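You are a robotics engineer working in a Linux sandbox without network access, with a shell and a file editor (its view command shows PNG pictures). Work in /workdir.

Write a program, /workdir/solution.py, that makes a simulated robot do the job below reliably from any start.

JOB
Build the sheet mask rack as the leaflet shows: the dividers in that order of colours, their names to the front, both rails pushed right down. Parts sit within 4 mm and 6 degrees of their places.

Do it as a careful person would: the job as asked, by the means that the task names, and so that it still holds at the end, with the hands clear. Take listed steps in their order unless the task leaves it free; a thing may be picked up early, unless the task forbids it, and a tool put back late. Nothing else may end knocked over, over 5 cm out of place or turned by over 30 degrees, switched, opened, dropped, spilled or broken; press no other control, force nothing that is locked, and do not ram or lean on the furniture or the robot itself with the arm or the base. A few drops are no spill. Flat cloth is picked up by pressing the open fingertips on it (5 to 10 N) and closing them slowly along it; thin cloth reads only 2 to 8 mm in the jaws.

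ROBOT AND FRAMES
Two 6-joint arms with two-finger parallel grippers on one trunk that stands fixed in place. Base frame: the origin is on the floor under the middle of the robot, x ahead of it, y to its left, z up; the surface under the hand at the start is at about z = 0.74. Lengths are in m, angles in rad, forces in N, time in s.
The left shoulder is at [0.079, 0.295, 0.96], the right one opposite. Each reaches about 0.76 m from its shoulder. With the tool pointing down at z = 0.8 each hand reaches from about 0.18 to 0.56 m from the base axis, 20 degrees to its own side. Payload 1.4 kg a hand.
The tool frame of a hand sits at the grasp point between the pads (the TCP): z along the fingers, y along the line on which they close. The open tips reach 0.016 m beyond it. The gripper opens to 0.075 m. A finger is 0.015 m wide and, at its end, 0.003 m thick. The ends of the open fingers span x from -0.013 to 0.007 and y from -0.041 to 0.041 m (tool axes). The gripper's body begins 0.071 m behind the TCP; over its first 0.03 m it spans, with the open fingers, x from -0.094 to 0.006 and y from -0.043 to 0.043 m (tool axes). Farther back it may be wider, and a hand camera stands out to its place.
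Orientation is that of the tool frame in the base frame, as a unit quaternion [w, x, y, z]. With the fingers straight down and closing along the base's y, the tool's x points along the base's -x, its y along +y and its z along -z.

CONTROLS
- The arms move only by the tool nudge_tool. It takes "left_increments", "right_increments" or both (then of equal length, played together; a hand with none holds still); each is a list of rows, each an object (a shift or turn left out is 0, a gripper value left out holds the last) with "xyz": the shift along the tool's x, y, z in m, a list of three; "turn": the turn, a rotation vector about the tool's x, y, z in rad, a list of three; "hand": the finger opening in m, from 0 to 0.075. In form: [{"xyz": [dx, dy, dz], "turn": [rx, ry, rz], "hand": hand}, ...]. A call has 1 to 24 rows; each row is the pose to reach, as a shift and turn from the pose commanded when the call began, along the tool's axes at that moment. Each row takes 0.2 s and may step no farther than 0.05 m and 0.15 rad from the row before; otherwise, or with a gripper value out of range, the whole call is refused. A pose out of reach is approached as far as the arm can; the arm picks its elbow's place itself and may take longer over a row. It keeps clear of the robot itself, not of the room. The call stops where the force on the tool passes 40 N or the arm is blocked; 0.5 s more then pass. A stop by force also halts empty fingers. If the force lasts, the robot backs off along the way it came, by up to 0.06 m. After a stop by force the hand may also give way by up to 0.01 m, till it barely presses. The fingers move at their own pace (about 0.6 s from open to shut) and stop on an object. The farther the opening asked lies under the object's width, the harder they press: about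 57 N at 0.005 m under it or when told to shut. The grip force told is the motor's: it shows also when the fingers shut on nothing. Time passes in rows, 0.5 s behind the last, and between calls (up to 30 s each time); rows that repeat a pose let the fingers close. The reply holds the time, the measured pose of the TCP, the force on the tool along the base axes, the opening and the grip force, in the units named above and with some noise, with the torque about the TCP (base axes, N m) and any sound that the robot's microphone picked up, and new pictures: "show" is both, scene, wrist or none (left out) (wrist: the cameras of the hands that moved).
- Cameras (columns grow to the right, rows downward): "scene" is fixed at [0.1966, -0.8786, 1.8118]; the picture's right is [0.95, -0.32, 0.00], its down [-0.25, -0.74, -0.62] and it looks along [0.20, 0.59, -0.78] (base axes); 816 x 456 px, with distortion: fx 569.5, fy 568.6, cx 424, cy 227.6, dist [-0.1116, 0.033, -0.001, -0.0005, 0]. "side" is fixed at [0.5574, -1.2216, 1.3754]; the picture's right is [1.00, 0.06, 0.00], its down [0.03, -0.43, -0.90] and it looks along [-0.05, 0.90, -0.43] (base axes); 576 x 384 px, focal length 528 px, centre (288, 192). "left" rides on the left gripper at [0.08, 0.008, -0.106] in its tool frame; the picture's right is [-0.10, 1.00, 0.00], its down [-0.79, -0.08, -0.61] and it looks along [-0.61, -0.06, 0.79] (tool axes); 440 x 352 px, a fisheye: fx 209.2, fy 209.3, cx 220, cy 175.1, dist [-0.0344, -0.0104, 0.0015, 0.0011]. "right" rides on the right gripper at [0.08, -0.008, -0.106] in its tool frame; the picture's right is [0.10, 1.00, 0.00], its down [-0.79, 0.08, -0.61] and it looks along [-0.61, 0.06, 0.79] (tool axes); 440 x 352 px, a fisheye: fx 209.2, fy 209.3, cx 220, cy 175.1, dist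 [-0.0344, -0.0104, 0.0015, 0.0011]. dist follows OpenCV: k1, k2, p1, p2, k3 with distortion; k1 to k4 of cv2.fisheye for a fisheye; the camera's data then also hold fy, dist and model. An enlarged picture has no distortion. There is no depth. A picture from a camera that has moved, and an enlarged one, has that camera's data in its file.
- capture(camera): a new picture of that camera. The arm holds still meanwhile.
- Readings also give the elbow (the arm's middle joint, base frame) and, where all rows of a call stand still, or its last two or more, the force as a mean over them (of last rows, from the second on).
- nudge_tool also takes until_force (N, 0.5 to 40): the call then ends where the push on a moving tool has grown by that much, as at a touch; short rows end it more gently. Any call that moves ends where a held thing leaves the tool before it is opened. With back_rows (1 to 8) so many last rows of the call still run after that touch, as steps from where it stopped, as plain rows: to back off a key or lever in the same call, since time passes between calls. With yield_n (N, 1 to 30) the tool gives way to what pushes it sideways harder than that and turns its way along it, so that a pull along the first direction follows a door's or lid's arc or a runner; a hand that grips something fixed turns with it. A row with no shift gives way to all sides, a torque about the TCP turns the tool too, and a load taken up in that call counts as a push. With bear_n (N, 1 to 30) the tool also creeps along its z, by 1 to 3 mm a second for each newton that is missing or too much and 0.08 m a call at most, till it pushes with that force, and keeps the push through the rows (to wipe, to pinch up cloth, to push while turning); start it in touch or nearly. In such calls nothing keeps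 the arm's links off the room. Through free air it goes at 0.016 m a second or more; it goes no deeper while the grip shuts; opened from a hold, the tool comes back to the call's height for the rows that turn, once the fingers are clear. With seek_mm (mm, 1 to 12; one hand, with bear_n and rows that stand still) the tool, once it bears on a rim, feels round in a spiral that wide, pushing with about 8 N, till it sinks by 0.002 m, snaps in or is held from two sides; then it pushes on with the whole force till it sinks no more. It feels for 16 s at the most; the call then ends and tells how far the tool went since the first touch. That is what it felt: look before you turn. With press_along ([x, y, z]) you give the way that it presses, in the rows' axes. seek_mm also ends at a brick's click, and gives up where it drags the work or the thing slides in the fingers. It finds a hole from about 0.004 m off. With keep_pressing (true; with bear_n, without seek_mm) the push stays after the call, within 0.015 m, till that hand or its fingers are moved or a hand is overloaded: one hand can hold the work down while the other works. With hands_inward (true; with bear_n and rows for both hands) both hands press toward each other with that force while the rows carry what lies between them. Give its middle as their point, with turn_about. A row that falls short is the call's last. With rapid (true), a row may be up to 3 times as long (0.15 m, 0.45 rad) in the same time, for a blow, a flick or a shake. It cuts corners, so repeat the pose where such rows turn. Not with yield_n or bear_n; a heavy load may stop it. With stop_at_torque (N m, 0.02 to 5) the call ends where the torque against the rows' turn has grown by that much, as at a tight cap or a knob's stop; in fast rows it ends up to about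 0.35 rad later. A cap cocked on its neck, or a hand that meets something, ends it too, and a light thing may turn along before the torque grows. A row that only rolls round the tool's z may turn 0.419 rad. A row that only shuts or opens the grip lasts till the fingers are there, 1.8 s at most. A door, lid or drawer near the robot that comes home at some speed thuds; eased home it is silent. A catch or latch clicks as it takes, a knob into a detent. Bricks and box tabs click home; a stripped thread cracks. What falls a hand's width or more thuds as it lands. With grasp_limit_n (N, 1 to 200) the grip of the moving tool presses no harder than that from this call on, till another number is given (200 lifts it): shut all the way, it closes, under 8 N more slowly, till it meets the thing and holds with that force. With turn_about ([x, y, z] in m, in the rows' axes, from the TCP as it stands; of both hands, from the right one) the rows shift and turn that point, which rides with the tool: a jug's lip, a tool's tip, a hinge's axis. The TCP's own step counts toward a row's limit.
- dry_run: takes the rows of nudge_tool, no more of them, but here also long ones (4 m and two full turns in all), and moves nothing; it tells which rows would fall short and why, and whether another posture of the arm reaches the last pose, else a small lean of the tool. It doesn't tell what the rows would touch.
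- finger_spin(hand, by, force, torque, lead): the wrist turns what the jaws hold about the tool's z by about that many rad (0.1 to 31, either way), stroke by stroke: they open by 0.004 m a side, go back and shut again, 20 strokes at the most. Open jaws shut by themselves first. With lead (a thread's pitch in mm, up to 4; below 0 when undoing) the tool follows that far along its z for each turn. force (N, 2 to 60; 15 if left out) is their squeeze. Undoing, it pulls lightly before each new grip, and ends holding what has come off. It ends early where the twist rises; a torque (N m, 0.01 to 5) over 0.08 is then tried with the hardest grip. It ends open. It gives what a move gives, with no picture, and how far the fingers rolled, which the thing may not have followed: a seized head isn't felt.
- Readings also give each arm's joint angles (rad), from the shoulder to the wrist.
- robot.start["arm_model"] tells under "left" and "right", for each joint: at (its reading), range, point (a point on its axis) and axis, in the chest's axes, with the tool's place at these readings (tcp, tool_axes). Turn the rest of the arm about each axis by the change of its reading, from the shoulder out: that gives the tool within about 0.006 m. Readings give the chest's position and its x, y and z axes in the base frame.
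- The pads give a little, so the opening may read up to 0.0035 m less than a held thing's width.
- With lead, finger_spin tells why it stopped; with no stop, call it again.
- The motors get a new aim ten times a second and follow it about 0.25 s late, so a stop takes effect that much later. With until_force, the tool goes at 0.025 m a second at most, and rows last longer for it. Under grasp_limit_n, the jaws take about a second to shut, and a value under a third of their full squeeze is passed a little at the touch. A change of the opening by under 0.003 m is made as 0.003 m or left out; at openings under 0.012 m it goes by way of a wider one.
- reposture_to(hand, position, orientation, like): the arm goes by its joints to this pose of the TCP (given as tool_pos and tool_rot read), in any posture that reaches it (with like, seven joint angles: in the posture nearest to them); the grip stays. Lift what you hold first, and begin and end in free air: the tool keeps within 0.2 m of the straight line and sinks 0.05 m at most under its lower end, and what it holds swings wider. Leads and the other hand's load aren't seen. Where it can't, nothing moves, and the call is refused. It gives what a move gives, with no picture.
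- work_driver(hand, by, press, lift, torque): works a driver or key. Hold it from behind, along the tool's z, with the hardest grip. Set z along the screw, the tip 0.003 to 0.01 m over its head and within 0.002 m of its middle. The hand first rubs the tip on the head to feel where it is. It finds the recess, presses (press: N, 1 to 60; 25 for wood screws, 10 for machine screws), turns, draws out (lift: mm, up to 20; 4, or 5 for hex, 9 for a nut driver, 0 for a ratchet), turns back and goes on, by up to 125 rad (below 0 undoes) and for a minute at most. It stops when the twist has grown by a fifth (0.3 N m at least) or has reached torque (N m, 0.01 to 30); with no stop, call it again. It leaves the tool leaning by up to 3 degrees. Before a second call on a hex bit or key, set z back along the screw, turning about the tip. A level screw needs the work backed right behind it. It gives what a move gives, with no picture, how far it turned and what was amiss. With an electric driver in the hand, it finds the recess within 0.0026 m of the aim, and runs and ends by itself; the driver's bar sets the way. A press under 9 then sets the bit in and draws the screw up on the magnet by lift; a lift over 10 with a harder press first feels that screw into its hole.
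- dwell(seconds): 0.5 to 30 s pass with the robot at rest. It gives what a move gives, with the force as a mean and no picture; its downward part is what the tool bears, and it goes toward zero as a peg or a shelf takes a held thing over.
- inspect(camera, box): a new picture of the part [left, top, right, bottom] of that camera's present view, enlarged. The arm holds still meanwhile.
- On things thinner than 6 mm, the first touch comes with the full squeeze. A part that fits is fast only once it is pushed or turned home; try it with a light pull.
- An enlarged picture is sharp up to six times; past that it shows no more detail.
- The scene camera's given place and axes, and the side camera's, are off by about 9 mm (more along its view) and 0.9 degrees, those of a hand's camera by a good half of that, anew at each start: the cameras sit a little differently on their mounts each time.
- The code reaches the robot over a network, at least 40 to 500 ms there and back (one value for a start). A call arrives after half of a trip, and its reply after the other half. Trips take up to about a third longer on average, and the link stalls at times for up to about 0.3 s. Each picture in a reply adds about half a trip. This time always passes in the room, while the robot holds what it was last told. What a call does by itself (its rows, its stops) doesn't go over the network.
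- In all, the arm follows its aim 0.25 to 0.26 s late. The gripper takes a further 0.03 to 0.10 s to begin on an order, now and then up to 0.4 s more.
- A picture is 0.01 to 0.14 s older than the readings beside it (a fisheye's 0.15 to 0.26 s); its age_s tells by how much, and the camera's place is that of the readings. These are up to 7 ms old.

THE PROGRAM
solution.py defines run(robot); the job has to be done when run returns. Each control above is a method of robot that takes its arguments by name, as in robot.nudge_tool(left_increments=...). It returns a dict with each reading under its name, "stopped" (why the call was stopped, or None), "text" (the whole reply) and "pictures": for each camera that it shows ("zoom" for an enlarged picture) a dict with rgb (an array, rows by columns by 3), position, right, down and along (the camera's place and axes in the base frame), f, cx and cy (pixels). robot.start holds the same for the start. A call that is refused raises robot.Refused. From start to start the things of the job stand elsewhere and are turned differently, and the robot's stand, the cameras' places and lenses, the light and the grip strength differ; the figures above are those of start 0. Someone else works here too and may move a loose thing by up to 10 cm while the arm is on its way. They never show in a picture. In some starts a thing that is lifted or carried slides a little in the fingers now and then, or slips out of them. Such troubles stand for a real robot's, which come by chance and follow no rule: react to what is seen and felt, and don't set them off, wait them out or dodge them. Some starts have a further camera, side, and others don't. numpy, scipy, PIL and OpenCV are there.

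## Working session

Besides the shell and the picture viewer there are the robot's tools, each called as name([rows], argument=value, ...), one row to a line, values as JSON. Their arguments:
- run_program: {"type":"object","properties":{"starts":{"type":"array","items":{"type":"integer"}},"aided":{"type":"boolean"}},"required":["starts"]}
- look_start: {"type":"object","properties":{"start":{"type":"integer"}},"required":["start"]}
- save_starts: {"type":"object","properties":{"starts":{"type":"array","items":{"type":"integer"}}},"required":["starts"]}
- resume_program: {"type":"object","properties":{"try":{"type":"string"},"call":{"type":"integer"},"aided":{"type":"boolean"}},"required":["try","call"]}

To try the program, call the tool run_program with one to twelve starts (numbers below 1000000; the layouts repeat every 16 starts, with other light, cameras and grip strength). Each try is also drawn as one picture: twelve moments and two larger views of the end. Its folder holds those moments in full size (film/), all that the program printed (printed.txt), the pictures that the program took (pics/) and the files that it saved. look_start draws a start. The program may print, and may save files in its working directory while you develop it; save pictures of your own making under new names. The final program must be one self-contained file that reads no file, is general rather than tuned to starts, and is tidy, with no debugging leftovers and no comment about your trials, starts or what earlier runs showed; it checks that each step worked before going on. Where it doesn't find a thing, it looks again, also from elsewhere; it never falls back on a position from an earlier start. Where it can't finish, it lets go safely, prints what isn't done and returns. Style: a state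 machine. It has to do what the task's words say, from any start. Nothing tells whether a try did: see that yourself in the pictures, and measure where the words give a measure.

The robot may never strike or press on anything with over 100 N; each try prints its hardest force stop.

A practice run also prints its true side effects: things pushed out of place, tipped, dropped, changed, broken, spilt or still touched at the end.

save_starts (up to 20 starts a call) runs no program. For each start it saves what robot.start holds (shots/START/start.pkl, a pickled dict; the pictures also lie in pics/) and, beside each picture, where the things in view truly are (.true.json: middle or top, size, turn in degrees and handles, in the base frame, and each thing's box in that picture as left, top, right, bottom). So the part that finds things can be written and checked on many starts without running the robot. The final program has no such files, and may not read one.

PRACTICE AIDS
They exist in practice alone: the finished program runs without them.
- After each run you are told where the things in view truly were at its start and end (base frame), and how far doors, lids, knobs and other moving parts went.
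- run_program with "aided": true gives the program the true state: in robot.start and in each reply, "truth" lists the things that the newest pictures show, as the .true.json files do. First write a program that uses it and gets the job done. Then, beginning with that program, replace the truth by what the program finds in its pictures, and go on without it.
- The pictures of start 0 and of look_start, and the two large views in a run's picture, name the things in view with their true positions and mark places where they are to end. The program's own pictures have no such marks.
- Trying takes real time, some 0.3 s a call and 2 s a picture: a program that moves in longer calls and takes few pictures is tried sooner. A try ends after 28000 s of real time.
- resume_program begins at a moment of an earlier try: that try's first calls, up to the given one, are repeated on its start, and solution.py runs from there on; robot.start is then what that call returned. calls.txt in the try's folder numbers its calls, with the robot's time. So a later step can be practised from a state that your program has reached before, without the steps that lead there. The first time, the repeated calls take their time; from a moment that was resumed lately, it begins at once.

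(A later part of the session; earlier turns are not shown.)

```bash
cd /workdir; cat src/a_geometry.py src/b_shapes.py
```

```text
"""Builds the sheet mask rack.

The hand cameras keep a model of the table up to date by fitting the parts' edges to their
pictures. The right hand sets every part while the left hand watches from the side; parts from
the left tray are handed over first. Every part's frame has x to the back, y to the left, z up.
"""
import itertools
from collections import Counter
from contextlib import contextmanager
from functools import cache

import cv2
import numpy as np
from scipy.optimize import linear_sum_assignment
from scipy.sparse.csgraph import dijkstra
from scipy.spatial.transform import Rotation

MM = 0.001
DEG = np.pi / 180
EX, EY, EZ = np.eye(3)
TABLE = 0.74


# ---------------------------------------------------------------------------------- geometry

def frame(position=(0, 0, 0), turn=(0, 0, 0)):
    """The pose with this position and rotation vector."""
    pose = np.eye(4)
    pose[:3, :3] = Rotation.from_rotvec(turn).as_matrix()
    pose[:3, 3] = position
    return pose


def from_axes(position, *axes):
    u, _, vt = np.linalg.svd(np.column_stack(axes))
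    pose = frame(position)
    pose[:3, :3] = u @ vt
    return pose


def invert(pose):
    return np.linalg.inv(pose)


def transform(pose, points):
    """Points through one pose, or through each of a stack of poses."""
    points = np.asarray(points, float)
    origin = pose[..., :3, 3] if points.ndim == 1 else pose[..., None, :3, 3]
    return points @ np.swapaxes(pose[..., :3, :3], -1, -2) + origin


def difference(a, b):
    """Shift and turn that lead from pose a to pose b, along a's axes."""
    step = invert(a) @ b
    return np.r_[step[:3, 3], Rotation.from_matrix(step[:3, :3]).as_rotvec()]


def moved(pose, step):
    return pose @ frame(step[:3], step[3:])


def shifted(pose, shift):
    """The pose shifted along the room's axes."""
    return frame(shift) @ pose


def unit(vectors):
    return vectors / np.maximum(np.linalg.norm(vectors, axis=-1, keepdims=True), 1e-12)


def upright(pose):
    """The pose with its z axis set straight up."""
    left = unit(pose[:3, 1] * [1, 1, 0])
    return from_axes(pose[:3, 3], np.cross(left, EZ), left, EZ)


def spread(shift, turn):
    """Six standard deviations, given in millimetres and degrees."""
    return np.r_[np.broadcast_to(shift, 3) * MM, np.broadcast_to(turn, 3) * DEG]


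def tool_pose(position, heading, lean):
    """Fingers down, the camera's side towards heading, the tips swung away from it by lean."""
    return frame(position, EZ * heading) @ frame(turn=EY * lean) @ frame(turn=EX * np.pi)


# ------------------------------------------------------------------------------------ shapes

OUTLINE, DARK, SEAM = range(3)
EDGE_STEP = 4 * MM


def box_distance(points, low, high):
    beyond = np.maximum(np.multiply(low, MM) - points, points - np.multiply(high, MM))
    return np.linalg.norm(np.maximum(beyond, 0), axis=-1) + np.minimum(beyond.max(-1), 0)


def rod_distance(points, a, b, radius):
    along = b - a
    share = np.clip(((points - a) * along).sum(-1) / (along * along).sum(-1), 0, 1)
    return np.linalg.norm(points - a - share[..., None] * along, axis=-1) - radius


def lattice(*axes):
    return np.array(list(itertools.product(*axes)), float)


class Shape:
    """A rigid form: edges to look for, a signed distance and points on its surface.

    Measures are given in millimetres and kept in metres.
    """

    def __init__(self, low, high):
        self.low, self.high = np.multiply(low, MM), np.multiply(high, MM)
        self.edges = np.zeros((0, 14))
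        self.surface = self.face = np.zeros((0, 3))

    def add_edge(self, a, b, face, other_face, kind=OUTLINE, weight=1.0):
        a, b = np.multiply(a, MM), np.multiply(b, MM)
        length = np.linalg.norm(b - a)
        count = max(1, round(length / EDGE_STEP))
        points = a + (np.arange(count)[:, None] + 0.5) / count * (b - a)
        rest = np.r_[(b - a) / count, face, other_face, kind, weight]
        self.edges = np.vstack([self.edges, np.c_[points, np.tile(rest, (count, 1))]])

    def add_loop(self, corners, face, kind=OUTLINE, weight=1.0, inward=False):
        """The edges round a face; the corners run anticlockwise about the face's normal."""
        corners = np.asarray(corners, float)
        for a, b in zip(corners, np.roll(corners, -1, 0)):
            side = unit(np.cross(b - a, face))
            self.add_edge(a, b, face, -side if inward else side, kind, weight)


class Board(Shape):
    """A flat part: an outline in y and z, with a thickness along x."""

    CELL, BORDER = 0.5, 30

    def __init__(self, outline, thickness):
        self.outline = outline = np.array(outline, float)
        half = thickness / 2
        super().__init__([-half, *outline.min(0)], [half, *outline.max(0)])
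        self.add_loop(np.insert(outline, 0, half, 1), EX)
        self.add_loop(np.insert(outline, 0, -half, 1)[::-1], -EX)
        sides = unit(np.cross(np.insert(np.roll(outline, -1, 0) - outline, 0, 0, 1), EX))
        for corner, before, after in zip(outline, np.roll(sides, 1, 0), sides):
            if np.cross(before, after)[0] > 0.5:
                self.add_edge([-half, *corner], [half, *corner], before, after)
        self.origin = outline.min(0) - self.BORDER
        mask = np.zeros(((np.ptp(outline, axis=0) + 2 * self.BORDER) / self.CELL).astype(int)[::-1], np.uint8)
        cv2.fillPoly(mask, [np.round((outline - self.origin) / self.CELL).astype(np.int32)], 1)
        outside, inside = (cv2.distanceTransform(m, cv2.DIST_L2, 5) for m in (1 - mask, mask))
        self.field = (outside - inside + 0.5) * self.CELL * MM
        grid = lattice([0], np.arange(-96, 97, 12) * MM, np.arange(6, 135, 12) * MM)
        rim = self.edges[self.edges[:, 6] > 0.9, :3][::2] * [0, 1, 1]
        self.face = grid[self.face_distance(grid) < -2 * MM]
        self.surface = np.vstack([rim, self.face])

    def face_distance(self, points):
        cell = (points[..., 1:] / MM - self.origin) / self.CELL
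        index = np.clip(np.round(cell), 0, np.array(self.field.shape[::-1]) - 1).astype(int)
        return self.field[index[..., 1], index[..., 0]] + np.abs(cell - index).max(-1).round() * self.CELL * MM

    def distance(self, points):
        return np.maximum(np.abs(points[..., 0]) - self.high[0], self.face_distance(points))


def plate_shape(shoulder, tab=None):
    side = [(79, 0), (79, 70), (73, 70), (73, 62), (60, 62), (60, 68), (58, 72),
            (58, shoulder - 4), (54, shoulder)]
    top = [] if tab is None else [(tab + 19, shoulder), (tab + 17, shoulder + 18),
                                  (tab - 17, shoulder + 18), (tab - 19, shoulder)]
    return Board(side + top + [(-y, z) for y, z in side[::-1]], 4)


GROOVES = np.arange(84, -85, -28)


def rail_shape():
    notch = [(-5.3, 0), (-2.35, 4.5), (-2.35, 11), (2.35, 11), (2.35, 4.5), (5.3, 0)]
    teeth = [(y + dy, z) for y in GROOVES[::-1] for dy, z in notch]
    return Board([(-97, 4.5), (-94, 0)] + teeth + [(94, 0), (97, 4.5), (97, 23), (-97, 23)], 12)


class BaseShape(Shape):
    # Where plates stand, the height of its outline, and where a fingertip pulls and pushes it.
    SLOTS, FLOOR, TOP = GROOVES * MM, 7 * MM, 23 * MM
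    HOOKS = np.array([(-84, 0, 16), (-110, 0, 12)]) * MM

    def __init__(self):
        super().__init__([-104, -90, 0], [104, 90, 23])
        corners = np.array([(104, 90), (-104, 90), (-104, -90), (104, -90)])
        self.add_loop(np.insert(corners, 2, 23, 1), EZ, weight=1.5)
        self.add_loop(np.insert(corners, 2, 0, 1)[::-1], -EZ, weight=0.5)
        for x, side in itertools.product(GROOVES, (-1, 1)):
            wall = x + side * 2.35
            self.add_edge([wall, -78, 21.5], [wall, 78, 21.5], EZ, -side * EX, DARK, 0.7)
            self.add_edge([x - 2, side * 80, 21.5], [x + 2, side * 80, 21.5], EZ, -side * EY, DARK, 2)
        self.surface = lattice(np.linspace(-104, 104, 12), np.linspace(-90, 90, 10), [23]) * MM
        self.face = lattice(GROOVES[1:] + 14, range(-70, 71, 20), [23]) * MM

    def distance(self, points):
        return box_distance(points, [-104, -90, -50], [104, 90, 21.4])


class TrayShape(Shape):
    SLOTS, FLOOR, TOP = np.array([105, 60, 15, -30]) * MM, 4 * MM, 12 * MM
    HOOKS = np.array([(-129, 0, 5.5), (-147, 0, 7)]) * MM

    def __init__(self):
        super().__init__([-140, -115, 0], [140, 115, 20])
        self.add_loop(self.ring(0, 12), EZ)
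        self.add_loop(self.ring(3, 12), EZ, SEAM, 0.5, inward=True)
        self.add_loop(self.ring(0, 0)[::-1], -EZ, weight=0.5)
        self.surface = self.edges[self.edges[:, 12] == SEAM, :3][::3]
        self.face = lattice(range(-125, 126, 25), [-100, -85, -55, 55, 85, 100], [4]) * MM

    @staticmethod
    def ring(inset, height, radius=12):
        angles = np.radians(np.repeat([0, 90, 180, 270], 3) + np.tile([0, 45, 90], 4))
        centres = np.repeat([(1, 1), (-1, 1), (-1, -1), (1, -1)], 3, 0) * [140 - radius, 115 - radius]
        return np.insert(centres + (radius - inset) * np.c_[np.cos(angles), np.sin(angles)], 2, height, 1)

    def distance(self, points):
        dish = np.maximum(box_distance(points, [-139, -114, -50], [139, 114, 12]),
                          -box_distance(points, [-137, -112, 4], [137, 112, 90]))
        return np.minimum(dish, box_distance(points, [-38, -45, 0], [113, 45, 20]))


class FingerShape(Shape):
    """One finger, its pad at y = 0 and its back on the given side."""

    PROFILE = np.array([(-96, -55), (-75, -51), (-57, -43), (-45, -32), (-5, 16)])
    BACK = np.array([(-53, 25.5), (-15, 8), (16, 3.3)])

    def __init__(self, side):
        super().__init__([-96, min(0, 26 * side), -64], [7, max(0, 26 * side), 16])
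        self.side = side
        outline = [([6, 0.8, 14.7], [6, 2.2, 14.7], -EZ, 6), ([6, 2.35, 13], [7, 6.4, -13], -EY, 1.5),
                   ([7, 6.4, -13], [8.5, 20.8, -50], -EY, 0.7), ([-9, -0.4, 13], [-48, 1.9, -30], EY, 0.5)]
        mirror = np.array([1, side, 1])
        for a, b, dark_side, weight in outline:
            self.add_edge(a * mirror, b * mirror, unit(EX - EZ), dark_side * mirror, DARK, weight)
        profile = np.vstack([self.PROFILE, [(-25, -8), (7, 16), (7, -15), (7, -53)]])
        thickness = np.interp(profile[:, 1], *self.BACK.T)
        self.surface = np.vstack([np.insert(profile, 1, y, 1) for y in (0, side * thickness)]) * MM

    def distance(self, points):
        x, y, z = np.moveaxis(points / MM, -1, 0)
        profile = np.maximum.reduce([x - 7, -96 - x, z - 16, -64 - z,
                                     0.7 * (z - np.interp(x, *self.PROFILE.T))])
        across = np.maximum(-self.side * y, 0.92 * (self.side * y - np.interp(z, *self.BACK.T)))
        return np.maximum(profile, across) * MM


class PalmShape(Shape):
    """The gripper's body with its motors and the camera on its stalk."""

    RODS = np.array([[-44, 0, -100, -44, 0, -175], [-20, 0, -126, 80, 0, -126],
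                     [89, -3, -121, 89, 3, -121]]).reshape(3, 2, 3) * MM
    RADII = np.array([33, 6, 17]) * MM

    def __init__(self):
        super().__init__([-96, -42, -208], [106, 42, -64])
        self.surface = np.vstack([lattice([-96, -44, 7], [-42, 0, 42], [-88, -64]),
                                  lattice([-72, -16], [-20, 20], [-120, -155, -190]),
                                  lattice([77, 103], [-15, 15], [-135, -108]),
                                  [(20, 0, -126), (50, 0, -126)]]) * MM

    def distance(self, points):
        rods = [rod_distance(points, a, b, radius) for (a, b), radius in zip(self.RODS, self.RADII)]
        return np.minimum.reduce(rods + [box_distance(points, [-96, -42, -88], [7, 42, -64])])


GRIPPER = (FingerShape, PalmShape)


class Body:
    """A thing of the model, placed relative to the body that carries it."""

    def __init__(self, name, shape=None, colour=None, parent=None, local=np.eye(4)):
        self.name, self.shape, self.colour = name, shape, colour
        self.parent, self.local = parent, local

    @property
    def pose(self):
        return self.local if self.parent is None else self.parent.pose @ self.local

    @property
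    def rest_pose(self):
        """The pose that counts for keeping clear of it."""
        return self.pose

    @contextmanager
    def imagined_at(self, local):
        before, self.local = self.local, local
        try:
            yield
        finally:
            self.local = before

    def attach(self, parent):
        self.local = self.pose if parent is None else invert(parent.pose) @ self.pose
        self.parent = parent

    def rides_on(self, body):
        return self is body or (self.parent is not None and self.parent.rides_on(body))

    def blocks(self, eye, points, margin):
        """Which of the points this body hides from the eye."""
        into = invert(self.pose)
        eye = transform(into, eye)
        rays = transform(into, points) - eye
        rays[rays == 0] = 1e-9
        near, far = (self.shape.low - margin - eye) / rays, (self.shape.high + margin - eye) / rays
        enter = np.maximum(np.minimum(near, far).max(1), 0.04 / np.linalg.norm(rays, axis=1))
        leave = np.minimum(np.maximum(near, far).min(1), 1 - 2 * MM / np.linalg.norm(rays, axis=1))
        hit = enter < leave
        steps = np.linspace(enter[hit], leave[hit], 8 if isinstance(self.shape, Board) else 24)
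        hit[hit] = (self.shape.distance(eye + steps[..., None] * rays[hit]) < margin).any(0)
        return hit
```

```bash
cd /workdir; cat src/c_vision.py
```

```text
# ------------------------------------------------------------------------------------ vision

# The stretch of log chroma (red over green, blue over both) that each colour covers from its
# palest to its fullest, and the darkest and brightest it gets.
COLOURS = {
    "white": ((0.02, -0.05), (0.07, -0.17), 45, 255),
    "grey": ((0.03, -0.10), (0.08, -0.20), 45, 255),
    "wood": ((0.17, -0.38), (0.30, -0.75), 25, 255),
    "olive": ((0.12, -0.28), (0.28, -0.85), 0, 95),
    "honey": ((0.18, -0.65), (0.30, -1.90), 15, 255),
    "pomegranate": ((0.24, -0.14), (0.90, -0.08), 15, 255),
    "aloe": ((-0.12, -0.22), (-1.10, -0.32), 10, 255),
    "cucumber": ((-0.14, -0.10), (-1.50, 0.58), 10, 255),
    "blueberry": ((0.00, 0.05), (-0.35, 0.85), 10, 255),
}


def likeness(rgb, colour):
    """From 0 to 1: how much each pixel is of that colour."""
    if colour is None:
        return np.ones(rgb.shape[:-1])
    pale, full, darkest, brightest = COLOURS[colour]
    red, green, blue = np.moveaxis(np.log(rgb + 6), -1, 0)
    chroma = np.stack([red - green, blue - (red + green) / 2], -1)
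    miss = rod_distance(chroma, np.array(pale), np.array(full), 0)
    tolerance = 0.07 + 0.12 * np.linalg.norm(chroma - COLOURS["white"][1], axis=-1)
    light = rgb.mean(-1)
    outside = np.maximum(np.maximum(darkest - light, light - brightest), 0)
    return np.exp(-(miss / tolerance) ** 2 - (outside / 20) ** 2)


class View:
    """One picture, taken by a camera of the model."""

    def __init__(self, picture, camera):
        self.camera = camera
        self.rgb = cv2.GaussianBlur(picture["rgb"].astype(np.float32), (0, 0), 0.7)
        self.size = np.array(self.rgb.shape[1::-1])
        self.focal = np.array([picture["f"], picture.get("fy", picture["f"])])
        self.centre = np.array([picture["cx"], picture["cy"]])
        self.bend = picture.get("dist")

    def project(self, points):
        """The pixels of points in the room; what the lens cannot see lands far outside."""
        local = transform(invert(self.camera.pose), points)
        off_axis = np.maximum(np.linalg.norm(local[..., :2], axis=-1), 1e-9)
        angle = np.arctan2(off_axis, local[..., 2])
        if self.bend is None:
            radius = np.tan(np.minimum(angle, 1.5))
        else:
            radius = angle * np.polyval([*self.bend[::-1], 1], angle ** 2) + 10 * (angle > 1.03)
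        return local[..., :2] * (radius / off_axis)[..., None] * self.focal + self.centre

    def contains(self, pixels, border=2):
        return ((pixels > border) & (pixels < self.size - 1 - border)).all(-1)

    def sample(self, pixels, image=None):
        return cv2.remap(self.rgb if image is None else image, pixels.astype(np.float32), None,
                         cv2.INTER_LINEAR, borderMode=cv2.BORDER_REPLICATE)

    def hidden(self, points, bodies, owner=None):
        eye = self.camera.pose[:3, 3]
        hidden = np.zeros(len(points), bool)
        for body in bodies:
            gripper = isinstance(body.shape, GRIPPER)
            margin = -0.4 * MM if body is owner else 1.5 * MM if gripper else 0.0
            hidden[~hidden] = body.blocks(eye, points[~hidden], margin)
        return hidden


class Traces:
    """Points on the model's edges in one view, and the picture's edges that lie across them."""

    KEPT = 6

    def __init__(self, view, body, bodies):
        self.view, self.body = view, body
        pose, edges = body.pose, body.shape.edges
        points = transform(pose, edges[:, :3])
        step, face, other = (edges[:, i:i + 3] @ pose[:3, :3].T for i in (3, 6, 9))
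        sight = unit(view.camera.pose[:3, 3] - points)
        facing, other_facing = (face * sight).sum(1), (other * sight).sum(1)
        pixels = view.project(points)
        kind = edges[:, 12]
        keep = np.where(kind == OUTLINE, np.maximum(facing, other_facing) > 0, facing > 0.3)
        keep &= view.contains(pixels, 4)
        keep[keep] = ~view.hidden(points[keep], bodies, body)
        self.kind = np.where((kind == OUTLINE) & (np.minimum(facing, other_facing) > 0), SEAM, kind)[keep]
        self.points, self.pixels = points[keep], pixels[keep]
        slopes = np.stack([view.project(self.points + axis * 1e-5) - self.pixels for axis in np.eye(3)], -1) / 1e-5
        along = np.einsum("nij,nj->ni", slopes, step[keep])
        outward = np.where(kind[:, None] == DARK, other, face + other)[keep]
        self.across = unit(along[:, ::-1] * [1, -1])
        self.across *= np.sign(np.einsum("ni,nij,nj->n", self.across, slopes, outward) + 1e-9)[:, None]
        self.slope = np.einsum("ni,nij->nj", self.across, slopes)
        self.weight = edges[keep, 13] * np.minimum(np.linalg.norm(along, axis=1) / 6, 1)
        self.weight *= np.where(self.kind == SEAM, 0.4, 1)

    def leverage(self, body):
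        """Pixels across the edges for each of the body's six motions."""
        sign = int(self.body.rides_on(body)) - int(self.view.camera.rides_on(body))
        pose = body.pose
        moment = np.cross(self.points - pose[:3, 3], self.slope)
        return sign * np.hstack([self.slope @ pose[:3, :3], moment @ pose[:3, :3]])

    def search(self, reach):
        """The offsets and strengths of the best picture edges within reach of each point."""
        taps = np.arange(-reach - 4, reach + 5)
        line = self.pixels[:, None] + taps[:, None] * self.across[:, None]
        along = self.across[:, None, ::-1] * [1, -1]
        rgb = sum(self.view.sample(line + k * along) for k in (-1.5, 0, 1.5)) / 3
        change = rgb[:, 5:-3] - rgb[:, 3:-5]
        steep = np.where(self.kind[:, None] == DARK, np.maximum(-change.mean(2), 0),
                         np.sqrt((change ** 2).mean(2)))
        contrast = np.maximum(steep - 1.5, 0) / (rgb[:, 4:-4].mean(2) + 15)
        like = likeness(rgb, self.body.colour)
        inner, outer = like[:, 2:-6], like[:, 7:-1]
        strength = contrast / (contrast + 0.07) * np.select(
            [self.kind[:, None] == OUTLINE, self.kind[:, None] == SEAM],
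            [(0.45 + 0.55 * inner) * (1 - 0.4 * outer), 0.45 + 0.55 * np.minimum(inner, outer)],
            contrast / (contrast + 0.1) * 1.3)
        before, here, after = steep[:, :-2], steep[:, 1:-1], steep[:, 2:]
        peak = (here > before) & (here >= after) & self.view.contains(line[:, 5:-5])
        offsets = taps[5:-5] + 0.5 * (after - before) / np.maximum(2 * here - before - after, 1e-6) * peak
        strength = strength[:, 1:-1] * peak
        best = np.argsort(-strength * (1 - 0.3 * np.abs(offsets) / reach), axis=1)[:, :self.KEPT]
        return np.take_along_axis(offsets, best, 1), np.take_along_axis(strength, best, 1)


def agreement(offsets, strengths, shift, width):
    return strengths * np.exp(-0.5 * ((offsets - shift[:, None]) / width) ** 2)


def scatter_search(lever, weight, offsets, strengths, reach):
    """The motion (in standard deviations) that lays most edges right, by the cross-entropy method."""
    random = np.random.default_rng(0)
    bins = np.arange(-reach, reach + 1)
    gains, directions = np.linalg.eigh((lever * weight[:, None]).T @ lever / weight.sum())
    directions = directions[:, gains > 0.05]
    if not directions.size:
        return np.zeros(lever.shape[1])
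    lever = (lever @ directions).astype(np.float32)
    mean, cover = np.zeros(directions.shape[1]), np.eye(directions.shape[1]) * 1.3
    for width in np.geomspace(max(reach / 7, 2), 1.5, 8):
        table = (strengths[..., None] * np.exp(-0.5 * ((offsets[..., None] - bins) / width) ** 2)).max(1)
        table[:, [0, -1]] = 0
        table = (table * weight[:, None]).astype(np.float32)
        trials = random.multivariate_normal(mean, cover, 500)
        trials[0] = mean
        index = np.clip(trials.astype(np.float32) @ lever.T + (reach + 0.5), 0, 2 * reach).astype(np.int32)
        score = table.ravel()[index + np.arange(len(table)) * len(bins)].sum(1) / weight.sum()
        elite = trials[np.argsort(0.001 * (trials ** 2).sum(1) - score)[:40]]
        mean, cover = elite[:15].mean(0), 0.25 * cover + np.atleast_2d(np.cov(elite.T))
    return directions @ mean


def fit(views, bodies, targets, free, rough=True):
    """Moves the free bodies till the targets' edges lie on those of the pictures.

    free maps each body to the standard deviations of its six motions.
    """
    origin = {body: body.local for body in free}
    sigma = np.concatenate(list(free.values()))
    for first in (rough, False, False):
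        traces = [Traces(view, target, bodies) for view in views for target in targets]
        traces = [trace for trace in traces if trace.weight.sum() > 0.1]
        if not traces:
            return
        lever = np.vstack([np.hstack([trace.leverage(body) for body in free]) for trace in traces]) * sigma
        weight = np.concatenate([trace.weight for trace in traces])
        reach = int(np.clip(2.5 * np.percentile(np.linalg.norm(lever, axis=1), 90), 8, 48)) if first else 8
        offsets, strengths = (np.vstack(part) for part in zip(*(trace.search(reach) for trace in traces)))
        strayed = np.concatenate([difference(origin[body], body.local) for body in free]) / np.maximum(sigma, 1e-9)
        strayed[sigma == 0] = 0
        motion = scatter_search(lever, weight, offsets, strengths, reach) if first else np.zeros(len(sigma))
        for width in (3, 2.5, 2, 1.5, 1.2, 1, 1) if first else (1.5, 1.2, 1, 0.9, 0.9):
            votes = agreement(offsets, strengths, lever @ motion, width)
            total = votes.sum(1)
            aim = (votes * offsets).sum(1) / (total + 1e-9)
            trust = weight * total / (total + 0.15) / width ** 2
            motion = np.linalg.solve((lever * trust[:, None]).T @ lever + np.eye(len(sigma)),
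                                     lever.T @ (trust * aim) - strayed)
        for body, step in zip(free, (motion * sigma).reshape(-1, 6)):
            body.local = moved(body.local, step)


def support(views, bodies, targets):
    """How much of the targets' edges is in sight, and the share of it that the pictures bear out."""
    seen = matched = 0.0
    for view, target in itertools.product(views, targets):
        trace = Traces(view, target, bodies)
        if len(trace.weight):
            best = agreement(*trace.search(5), np.zeros(len(trace.weight)), 1.0).max(1)
            seen += trace.weight.sum()
            matched += trace.weight @ np.minimum(best / 0.2, 1)
    return seen, matched / (seen + 2)


def sweep(view, body, bodies, plane, extent, turns, count=3):
    """The likeliest poses of a body that can slide and turn in the x-y plane of a pose.

    The picture is laid out on that plane and matched with the body's edges and colour there.
    """
    cell = 2 * MM
    into = invert(plane) @ body.pose
    edges = body.shape.edges
    points, steps = transform(into, edges[:, :3]), edges[:, 3:6] @ into[:3, :3].T
    flat = (np.abs(points[:, 2]) < 2.5 * MM) & (np.abs(steps[:, 2]) < 1 * MM)
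    points, steps = points[flat, :2], steps[flat, :2]
    inside = transform(into, body.shape.face)[:, :2]
    half = int(np.linalg.norm(points, axis=1).max() / cell) + 3
    axes = [np.arange(-int(e / cell) - half, int(e / cell) + half + 1) * cell for e in extent]
    grid = transform(plane, np.stack([*np.meshgrid(*axes), np.zeros((len(axes[1]), len(axes[0])))], -1).reshape(-1, 3))
    pixels = view.project(grid)
    seen = view.contains(pixels)
    seen[seen] = ~view.hidden(grid[seen], [other for other in bodies if isinstance(other.shape, GRIPPER)])
    seen = cv2.erode(seen.reshape(len(axes[1]), -1).astype(np.float32), np.ones((3, 3)))
    rgb = view.sample(pixels.reshape(*seen.shape, 2))
    dx, dy = (cv2.Sobel(rgb, -1, *order) / 4 / (rgb.mean(2, keepdims=True) + 15) for order in ((1, 0), (0, 1)))
    grain = ((dx + 1j * dy) ** 2).mean(2)
    grain /= np.abs(grain) + 0.08 ** 2
    maps = np.dstack([grain.real, grain.imag, likeness(rgb, body.colour) - 0.3]) * seen[..., None]
    maps = cv2.GaussianBlur(maps.astype(np.float32), (0, 0), 1.0)
    found = []
    for turn in turns:
        spin = frame(turn=EZ * turn)[:2, :2]
        model = -((steps @ spin.T) @ [1, 1j]) ** 2
        model /= np.abs(model) * len(model)
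        template = np.zeros((2 * half + 1, 2 * half + 1, 3), np.float32)
        for channel, places, values in ((0, points, model.real), (1, points, model.imag), (2, inside, 0.5 / len(inside))):
            columns, rows = (np.round(places @ spin.T / cell).astype(int) + half).T
            np.add.at(template, (rows, columns, channel), values)
        _, score, _, (column, row) = cv2.minMaxLoc(cv2.matchTemplate(maps, template, cv2.TM_CCORR))
        found.append((score, axes[0][column + half], axes[1][row + half], turn))
    best = []
    for _, *place in sorted(found, reverse=True):
        if all((np.abs(np.subtract(place, other)) > [12 * MM, 12 * MM, 7 * DEG]).any() for other in best):
            best.append(place)
    return [plane @ frame([x, y, 0], EZ * turn) @ into for x, y, turn in best[:count]]
```

```bash
cd /workdir; cat src/d_arm.py src/e_cell.py
```

```text
# -------------------------------------------------------------------------------------- arms

class Setback(Exception):
    """A step did not work out; the part at hand is begun anew."""


class Kinematics:
    """Closed-form kinematics of one arm, for stacks of poses and of joint angles."""

    def __init__(self, start, side):
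        model, used = start["arm_model"][side], [0, 1, 3, 4, 5, 6]
        chest = from_axes(start["chest position"], *start["chest axes"])
        self.zero, self.limits = np.array(model["at"])[used], np.array(model["range"])[used]
        self.points = transform(chest, np.array(model["point"])[used])
        self.axes = unit(np.array(model["axis"])[used] @ chest[:3, :3].T)
        self.tool = chest @ from_axes(model["tcp"], *model["tool_axes"])
        (tool,), (points,), (axes,) = self.forward(np.array([[0, 0, np.pi / 2, 0, np.pi / 2, 0]]))
        upper, fore = points[2] - points[1], points[3] - points[2]
        wrist = np.r_[points[4, :2], points[5, 2]]
        self.column = points[0, :2]
        self.shoulder = np.array([points[1, 0] - points[0, 0], points[1, 2]])
        self.lengths = np.hypot(*upper[::2]), np.hypot(*fore[::2]), wrist[0] - points[3, 0]
        self.slopes = np.arctan2(upper[2], upper[0]), np.arctan2(fore[2], fore[0])
        self.signs = np.sign([axes[0, 2], axes[4, 2], axes[5, 0]])
        self.wrist = transform(invert(tool), wrist)

    def forward(self, joints):
        """The tool's poses, and a point on each joint's axis with that axis."""
        pose, points, axes = np.tile(np.eye(4), (len(joints), 1, 1)), [], []
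        for angles, point, axis in zip((joints - self.zero).T, self.points, self.axes):
            points.append(transform(pose, point))
            axes.append(pose[:, :3, :3] @ axis)
            joint = np.tile(np.eye(4), (len(joints), 1, 1))
            joint[:, :3, :3] = Rotation.from_rotvec(angles[:, None] * axis).as_matrix()
            joint[:, :3, 3] = point - joint[:, :3, :3] @ point
            pose = pose @ joint
        return pose @ self.tool, np.stack(points, 1), np.stack(axes, 1)

    def inverse(self, poses):
        """Joint angles, and the reach that is left (below zero where a pose is out of reach)."""
        upper, fore, link = self.lengths
        wrist = transform(poses, self.wrist)
        dx, dy = (wrist[:, :2] - self.column).T
        swing = np.arctan2(dy, dx)
        cos, sin = np.cos(swing), np.sin(swing)
        x, z = poses[:, :3, 0], poses[:, :3, 2]
        pitch = np.arctan2(z[:, 2], z[:, 0] * cos + z[:, 1] * sin)
        pitch -= 2 * np.pi * (pitch > np.pi / 2)
        out = np.hypot(dx, dy) - link * np.cos(pitch) - self.shoulder[0]
        up = wrist[:, 2] - link * np.sin(pitch) - self.shoulder[1]
        span = np.hypot(out, up)
        bend = np.arccos(np.clip((span ** 2 - upper ** 2 - fore ** 2) / (2 * upper * fore), -1, 1))
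        lift = self.slopes[0] - np.arctan2(up, out) - np.arctan2(fore * np.sin(bend), upper + fore * np.cos(bend))
        elbow = bend - self.slopes[0] + self.slopes[1]
        sway = np.arcsin(np.clip(z[:, 1] * cos - z[:, 0] * sin, -1, 1))
        level = np.c_[np.sin(pitch) * cos, np.sin(pitch) * sin, -np.cos(pitch)]
        roll = np.arctan2((np.cross(level, x) * z).sum(1), (level * x).sum(1))
        joints = np.c_[self.signs[0] * swing, lift, np.pi / 2 + elbow, -pitch - lift - elbow,
                       np.pi / 2 + self.signs[1] * sway, self.signs[2] * roll]
        room = np.minimum(joints - self.limits[:, 0], self.limits[:, 1] - joints).min(1)
        return joints, np.minimum(upper + fore - span, 0.25 * (room - 0.03))


class Arm:
    """One arm with its hand in the model. Poses are true ones: the readings' error is learnt."""

    # Offsets of the joints, their sag, and the model's place against the robot's frame.
    ERROR_SIZES = np.r_[np.array([1.5, 2, 2, 2, 2, 2, 0, 2, 2, 8, 4, 0]) * DEG, spread([10, 10, 4], [0.4, 0.4, 2.5])]
    LOOK_NOISE = spread(2, 0.5)

    def __init__(self, robot, side):
        self.robot, self.side = robot, side
        self.sign = 1 if side == "left" else -1
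        self.kinematics = Kinematics(robot.start, side)
        self.hand = Body(side + " hand", PalmShape())
        self.fingers = [Body(side + " finger", FingerShape(s), parent=self.hand) for s in (-1, 1)]
        self.load, self.calibrated = None, False
        self.lessons, self.last_look = [], None
        self.weights, self.cover = np.zeros(len(self.ERROR_SIZES)), np.eye(len(self.ERROR_SIZES))
        self.take_readings(robot.start)
        self.lens = robot.start["pictures"][side]
        mount = from_axes(*(self.lens[key] for key in ("position", "right", "down", "along")))
        self.camera = Body(side + " camera", parent=self.hand, local=invert(self.read) @ mount)

    @property
    def pose(self):
        return self.hand.local

    def take_readings(self, reply):
        w, *xyz = reply[self.side + "_tool_rot"]
        self.read = frame(reply[self.side + "_tool_pos"], Rotation.from_quat([*xyz, w]).as_rotvec())
        self.width, self.force = reply[self.side + "_grip_width"], np.array(reply[self.side + "_force"])
        self.hand.local = self.offset(self.read[None], self.error(self.read[None]))[0]
        for finger in self.fingers:
            finger.local = frame(EY * finger.shape.side * self.width / 2)

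    @staticmethod
    def offset(poses, errors):
        result = poses.copy()
        result[:, :3, 3] += errors[:, :3]
        result[:, :3, :3] = Rotation.from_rotvec(errors[:, 3:]).as_matrix() @ poses[:, :3, :3]
        return result

    def error_terms(self, poses):
        _, points, axes = self.kinematics.forward(self.kinematics.inverse(poses)[0])
        tip, mass = poses[:, None, :3, 3], transform(poses, [-0.044, 0, -0.12])[:, None]
        joints = np.concatenate([np.cross(axes, tip - points), axes], 2)
        sag = joints * (np.cross(mass - points, -EZ) * axes).sum(2)[..., None]
        place = np.tile(np.eye(6), (len(poses), 1, 1))
        place[:, 3:, :3] = np.cross(np.eye(3), tip - [0.45, -0.1, TABLE])
        return np.swapaxes(np.concatenate([joints, sag, place], 1), 1, 2) * self.ERROR_SIZES

    def nearness(self, poses):
        """From 1 at the pose of the last look to 0 far from it."""
        if self.last_look is None:
            return np.zeros(len(poses))
        gap = poses[:, :3] - self.last_look[0][:3]
        return np.exp(-(gap[:, :, 3] ** 2).sum(1) / 0.15 ** 2 - (gap[:, :, :3] ** 2).sum((1, 2)) / 0.7 ** 2)

    def error(self, poses):
        rest = 0 if self.last_look is None else self.nearness(poses)[:, None] * self.last_look[1]
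        return self.error_terms(poses) @ self.weights + rest

    def doubt(self):
        return self.doubt_at(self.read)

    def doubt_at(self, pose):
        """How far the hand may be from where the model has it."""
        terms = self.error_terms(pose[None])[0]
        variance = np.diag(terms @ self.cover @ terms.T) + 2 * self.LOOK_NOISE ** 2
        size = np.sqrt(variance.reshape(2, 3).mean(1)).repeat(3)
        return np.maximum(size * np.sqrt(1 - self.nearness(pose[None])[0]), spread(1.5, 0.4))

    def learn(self):
        """Takes the hand's pose in the model, as a look has just found it, for the true one."""
        error = np.r_[self.pose[:3, 3] - self.read[:3, 3],
                      Rotation.from_matrix(self.pose[:3, :3] @ self.read[:3, :3].T).as_rotvec()]
        terms = self.error_terms(self.read[None])[0]
        if self.nearness(self.read[None])[0] > 0.9:
            self.lessons.pop()
        self.lessons.append(np.c_[terms, error] / self.LOOK_NOISE[:, None])
        table = np.vstack(self.lessons[-25:])
        self.cover = np.linalg.inv(table[:, :-1].T @ table[:, :-1] + np.eye(len(self.weights)))
        self.weights = self.cover @ table[:, :-1].T @ table[:, -1]
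        self.last_look = self.read, error - terms @ self.weights

    def as_read(self, poses):
        """What the readings will say when the hand truly is at these poses."""
        read = poses = np.array(poses)
        for _ in range(3):
            read = self.offset(poses, -self.error(read))
        return read

    def solve(self, poses):
        return self.kinematics.inverse(self.as_read(poses))

    def poses_at(self, joints):
        read = self.kinematics.forward(joints)[0]
        return self.offset(read, self.error(read))

    def rods(self, poses):
        """Ends and radii of the forearm and of the wrist's motors."""
        _, points, axes = self.kinematics.forward(self.kinematics.inverse(poses)[0])
        wrist = transform(poses, self.kinematics.wrist)
        return [(points[:, 2], points[:, 3], 0.038),
                (points[:, 3] - 0.015 * axes[:, 3], points[:, 3] + 0.015 * axes[:, 3], 0.038),
                (wrist - 0.012 * axes[:, 4], wrist + 0.064 * axes[:, 4], 0.036)]

    def run(self, rows, **options):
        reply = self.robot.nudge_tool(**{self.side + "_increments": rows}, **options)
        self.take_readings(reply)
        return reply

    def move(self, *poses, pace=25 * MM, rest=1, **options):
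        """Goes through the poses in straight lines. Returns why it was stopped, if it was."""
        path = [self.read]
        for goal in self.as_read(poses):
            origin = path[-1]
            step = difference(origin, goal)
            count = max(1, int(np.ceil(max(np.linalg.norm(step[:3]) / pace, np.linalg.norm(step[3:]) / 0.11) - 0.05)))
            path += [moved(origin, step * (k + 1) / count) for k in range(count)]
        path = path[1:] + path[-1:] * rest
        for first in range(0, len(path), 20):
            steps = [difference(self.read, pose) for pose in path[first:first + 20]]
            if np.linalg.norm(steps[0][:3]) > 0.048 or np.linalg.norm(steps[0][3:]) > 0.145:
                return "fell behind"
            reply = self.run([{"xyz": step[:3].tolist(), "turn": step[3:].tolist()} for step in steps], **options)
            if reply["stopped"]:
                return reply["stopped"]
        return None

    def home_in(self, goal, tolerance):
        """Moves to the goal, and again as long as the joints' friction leaves the hand short of it."""
        for _ in range(2):
            stopped = self.move(goal, pace=12 * MM, rest=4)
            if stopped or (np.abs(difference(goal, self.pose)) < tolerance).all():
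                return stopped
        return None

    def grip(self, opening):
        if abs(opening - self.width) > 1.5 * MM:
            self.run([{"hand": float(opening)}] * 3)

    def take(self, part):
        """Shuts the fingers on the part, which lines up with the pads."""
        self.grip(0)
        if not self.feels(part):
            return False
        local = invert(self.pose) @ part.pose
        normal, left = EY * np.sign(local[1, 0]), unit(local[:3, 1] * [1, 0, 1])
        part.parent, self.load = self.hand, part
        part.local = from_axes(local[:3, 3] * [1, 0, 1], normal, left, np.cross(normal, left))
        return True

    def feels(self, part):
        return -2.6 * MM < self.width - 2 * part.shape.high[0] < 1.5 * MM


# ---------------------------------------------------------------------------- the table's model

# The leaflet's plates from the back to the front: colour, shoulder height and place of the tab.
PLATES = (("white", 135, None), ("olive", 97, -34.5), ("cucumber", 97, 0), ("blueberry", 97, 34.5),
          ("pomegranate", 85, -34.5), ("honey", 85, 0), ("aloe", 85, 34.5))
NOTCH_FLOOR = 62 * MM
RAIL_TEETH = 11 * MM
RAIL_IN_TRAY = frame([-92 * MM, 0, TrayShape.FLOOR])


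class Stand(Body):
    """The base or a tray; drawn is how far the robot has pulled it towards itself."""

    def __init__(self, name, shape, colour, first_look):
        super().__init__(name, shape, colour, local=frame([0.42, first_look, TABLE]))
        self.drawn = 0.0


class Part(Body):
    """A plate or a rail, with its seat on the base."""

    def __init__(self, name, shape, colour, seat):
        super().__init__(name, shape, colour)
        self.seat = seat
        self.is_rail = colour == "wood"
        self.known = self.placed = False
        # Finger openings to come at it and to leave it, and where it waits above its seat.
        self.wide, self.narrow = 2 * shape.high[0] + np.array([22, 3 if self.is_rail else 5]) * MM
        self.waiting = np.array([0, np.sign(seat[1, 3]) * 25, 45] if self.is_rail else [-25, 0, 50]) * MM

    @property
    def rest_pose(self):
        """Plates sway freely in their slots, so they count as upright."""
        return upright(self.pose) if isinstance(self.parent, Stand) else self.pose

    def lowered(self, shift, tilt, turn=0.0):
        """A rail's pose on the base: shifted to the back, outward and up, its top tilted outward."""
        outward = np.sign(self.seat[1, 3])
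        pivot = frame(self.seat[:3, 3] + EZ * RAIL_TEETH)
        step = frame(np.multiply(shift, [MM, outward * MM, MM]), -EX * outward * tilt * DEG)
        return pivot @ step @ invert(pivot) @ self.seat @ frame(turn=EZ * turn)

    def reseat(self):
        """Puts it back within the play that its seat leaves it."""
        play = spread([1, 3.3, 0], 0) if self.is_rail else spread([0, 1, 0], [0, 3.5, 0])
        self.local = moved(self.seat, np.clip(difference(self.seat, self.local), -play, play))

    def slack(self):
        """How freely it may lie where it is."""
        if not isinstance(self.parent, Stand):
            return spread([0.7, 2, 2], [1.5, 0.6, 0.6])
        if self.placed:
            return spread([0.5, 1, 0], [0, 1, 0]) if self.is_rail else spread([0.3, 1, 0.3], [0.3, 1.5, 0.3])
        return spread([2, 2, 0], [0, 0, 1]) if self.is_rail else spread([0.4, 1.5, 0], [0, 2, 0.4])


class Cell:
    """What is where, and the looking that keeps it so."""

    def __init__(self, robot):
        self.robot = robot
        self.arms = {side: Arm(robot, side) for side in ("right", "left")}
        self.base = Stand("base", BaseShape(), "wood", -0.13)
        self.trays = {side: Stand(side + " tray", TrayShape(), "grey", y) for side, y in (("right", -0.40), ("left", 0.16))}
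        self.stands = []
        self.plates = [Part("back plate" if tab is None else colour + " divider", plate_shape(shoulder, tab), colour,
                            frame([x, 0, BaseShape.FLOOR])) for x, (colour, shoulder, tab) in zip(BaseShape.SLOTS, PLATES)]
        self.rails = {side: Part(side + " rail", rail_shape(), "wood",
                                 frame([0, y * MM, BaseShape.FLOOR + NOTCH_FLOOR - RAIL_TEETH], EZ * np.pi / 2))
                      for side, y in (("left", 66.5), ("right", -66.5))}
        self.parts = self.plates + list(self.rails.values())

    def other(self, arm):
        return self.arms["left" if arm.side == "right" else "right"]

    def bodies(self):
        hands = [body for arm in self.arms.values() for body in (arm.hand, *arm.fingers)]
        return hands + self.stands + [part for part in self.parts if part.known]

    def riders(self, stand):
        return [part for part in self.parts if part.known and part.parent is stand]

    def view(self, arm, points=None):
        """A new picture from the arm's camera, enlarged round the points if there are any."""
        if points is None:
            return View(self.robot.capture(camera=arm.side)["pictures"][arm.side], arm.camera)
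        pixels = np.clip(View(arm.lens, arm.camera).project(points), [85, 35], [355, 270])
        half = np.clip(np.ptp(pixels, axis=0).max() / 2 + 9, 36, 120)
        middle = np.clip((pixels.min(0) + pixels.max(0)) / 2, [80 + half, 30 + half], [360 - half, 300 - half])
        box = np.r_[middle - half, middle + half].round().astype(int).tolist()
        return View(self.robot.inspect(camera=arm.side, box=box)["pictures"]["zoom"], arm.camera)

    def calibrate(self, arm):
        """Finds the camera's true place on the hand from the open fingers in its picture."""
        mount = arm.camera.local
        view = self.view(arm, transform(arm.pose, lattice([7], [-55, 55], [-30, 22]) * MM))
        trials = []
        for depth in (-5 * MM, 0, 5 * MM):
            arm.camera.local = mount @ frame(EZ * depth)
            for size in (4, 2):
                fit([view], [], arm.fingers, {arm.camera: spread(size, 0)})
            trials.append((support([view], [], arm.fingers)[1], arm.camera.local))
        share, best = max(trials, key=lambda trial: trial[0])
        arm.calibrated = share > 0.7
        arm.camera.local = best if arm.calibrated else mount
        return arm.calibrated

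    def best_of(self, stand, poses, arm, view):
        """Fits the stand from each of the poses and keeps the best. Returns that fit's support."""
        hand, trials, targets = arm.pose, [], [stand] + self.riders(stand)
        for pose in poses:
            arm.hand.local, stand.local = hand, pose
            fit([view], self.bodies(), targets, {arm.hand: arm.doubt(), stand: spread([6, 6, 0], [0, 0, 2])})
            seen, share = support([view], self.bodies(), targets)
            trials.append((share * min(seen / 40, 1), stand.local, arm.pose))
        share, stand.local, arm.hand.local = max(trials, key=lambda trial: trial[0])
        return share

    def locate(self, arm, stand, pinned=False):
        """Searches the table round the stand's last place for it. Pinned, it places the hand instead.

        A find counts only if the whole stand is in the picture; less is kept as a hint.
        """
        before, hand, shape = stand.local, arm.pose, stand.shape
        stand.local = frame(before[:3, 3])
        turns = np.arange(-45, 46, 3) * DEG
        poses = sweep(self.view(arm), stand, self.bodies(), shifted(stand.local, EZ * shape.TOP), (0.18, 0.16), turns)
        view = self.view(arm, transform(poses[0], shape.surface * [1.4, 1.15, 1]))
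        poses += [poses[0] @ frame(EX * side * (shape.SLOTS[0] - shape.SLOTS[1])) for side in (-1, 1)]
        self.best_of(stand, poses + [before] * (stand in self.stands), arm, view)
        share = self.best_of(stand, [stand.local], arm, view)
        whole = view.contains(view.project(transform(stand.pose, shape.surface))).mean() > 0.93
        if pinned:
            drift = stand.local @ invert(before)
        else:
            turn = Rotation.from_matrix(arm.pose[:3, :3] @ hand[:3, :3].T).as_rotvec()
            drift = frame(arm.pose[:3, 3] * [1, 1, 0], turn * EZ) @ frame(-hand[:3, 3] * [1, 1, 0])
        arm.hand.local, stand.local = invert(drift) @ arm.pose, invert(drift) @ stand.local
        if share < 0.75 or not whole:
            arm.hand.local = hand
            if share < 0.6:
                stand.local = before
            return False
        if stand not in self.stands:
            self.stands.append(stand)
        arm.learn()
        return True

    def take_stock(self, arm, stand):
        """Finds out which of the missing plates stand in which of the stand's free slots."""
        view = self.view(arm, transform(stand.pose, lattice([-110, 115], [-100, 100], [0, 110]) * MM))
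        plates = [plate for plate in self.plates if not plate.known]
        slots = [x for x in stand.shape.SLOTS if all(abs(part.local[0, 3] - x) > 14 * MM for part in self.riders(stand))]
        scores, places = np.zeros((len(plates), len(slots))), {}
        for (i, plate), (j, x) in itertools.product(enumerate(plates), enumerate(slots)):
            plate.parent, plate.local = stand, frame([x, 0, stand.shape.FLOOR])
            if self.colour_share([view], plate, 68 * MM) > 0.25:
                fit([view], self.bodies(), [plate], {plate: spread([1, 3, 1], [0, 2, 0.5])})
                scores[i, j] = self.colour_share([view], plate, 68 * MM) * support([view], self.bodies(), [plate])[1]
                places[i, j] = frame([x, plate.local[1, 3], stand.shape.FLOOR])
        found = [(plates[i], places[i, j]) for i, j in zip(*linear_sum_assignment(scores, maximize=True)) if scores[i, j] > 0.25]
        if stand is not self.base and not any(part.is_rail for part in self.riders(stand)):
            found += [(rail, RAIL_IN_TRAY) for rail in sorted(self.rails.values(), key=lambda rail: rail is not self.rails[arm.side])
                      if not rail.known][:1]
        for part, place in found:
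            part.parent, part.local, part.known = stand, place, True
        fit([view], self.bodies(), self.riders(stand), {part: part.slack() for part in self.riders(stand)} | {arm.hand: spread(1, 0.3)})
        self.settle([arm], [view], stand)
        for part, _ in found:
            part.known = support([view], self.bodies(), [part])[1] > 0.55

    def colour_share(self, views, part, above=0.0):
        """How much of the part's face, above a height and where it is in sight, has its colour."""
        values = [0.0]
        for view in views:
            side = np.sign(transform(invert(part.pose), view.camera.pose[:3, 3])[0]) * part.shape.high[0]
            points = transform(part.pose, part.shape.face[part.shape.face[:, 2] > above] + EX * side)
            pixels = view.project(points)
            pixels = pixels[view.contains(pixels) & ~view.hidden(points, self.bodies(), part)]
            if len(pixels):
                values += list(likeness(view.sample(pixels[None]), part.colour)[0])
        return float(np.mean(values))

    def settle(self, arms, views, stand):
        """The fine fit of hands, stand, its parts and what the hands hold, all at once."""
        parts = self.riders(stand) + [arm.load for arm in self.arms.values() if arm.load]
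        free = {arm.hand: spread(2, 0.5) for arm in arms}
        free.update({part: part.slack() for part in parts})
        fit(views, self.bodies(), [stand] + parts, free, rough=False)

    def look(self, arms, stand, focus, unrest=1.0):
        """Brings the hands and the stand up to date. Returns the views, or None if they don't fit."""
        views = [self.view(arm, focus) for arm in arms]
        riders = self.riders(stand)
        before = {body: body.local for body in [stand, *riders, *(arm.hand for arm in arms)]}
        for part in riders:
            if part.placed:
                part.reseat()
        for arm, view in zip(arms, views):
            free = {arm.hand: arm.doubt(), stand: unrest * spread([3, 3, 0], [0, 0, 1]) * (view is views[0])}
            fit([view], self.bodies(), [stand] + riders, free)
        for part in riders:
            fit(views, self.bodies(), [part], {part: part.slack() if part.is_rail else spread(0, [0, 2.5, 0])})
        for arm in self.arms.values():
            if arm.load:
                fit(views, self.bodies(), [arm.load], {arm.load: arm.load.slack() * [1, 3, 3, 2, 1, 1]})
        self.settle(arms, views, stand)
        if not all(self.borne_out(view, stand) for view in views):
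            for body, local in before.items():
                body.local = local
            return None
        for arm in arms:
            arm.learn()
        return views

    def look_at_load(self, holder):
        """Finds what one hand holds with the other hand's camera."""
        part, watcher = holder.load, self.other(holder)
        view = self.view(watcher, transform(part.pose, part.shape.surface * 1.2))
        free = {holder.hand: np.hypot(holder.doubt(), watcher.doubt()), part: part.slack()}
        fit([view], self.bodies(), [part], free)
        return support([view], self.bodies(), [part])[1] > 0.6

    def borne_out(self, view, stand):
        """Whether the picture shows the stand where the model has it, and not a groove's step away."""
        targets = [stand] + self.riders(stand)
        seen, share = support([view], self.bodies(), targets)
        for x in (-28, 28) if stand is self.base else ():
            with stand.imagined_at(stand.local @ frame(EX * x * MM)):
                share *= support([view], self.bodies(), targets)[1] < share + 0.03
        return seen > 40 and share > 0.65

    def gap_under(self, views, part, berth):
        """How far a part stands above a berth at its higher end; infinite if it is not seen there."""
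        part.parent, part.local, part.known = self.base, berth, True
        if part.is_rail:
            sway = np.mean([transform(plate.local, EZ * NOTCH_FLOOR)[0] - plate.seat[0, 3] for plate in self.plates])
            part.local = shifted(berth, EX * sway)
        fit(views, self.bodies(), [part], {part: spread([0.4, 0.6, 4], [2, 3, 0.3])})
        if support(views, self.bodies(), [part])[1] < 0.6:
            return np.inf
        ends = lattice([0], [part.shape.low[1], part.shape.high[1]], [0])
        return transform(invert(berth) @ part.local, ends)[:, 2].max()
```

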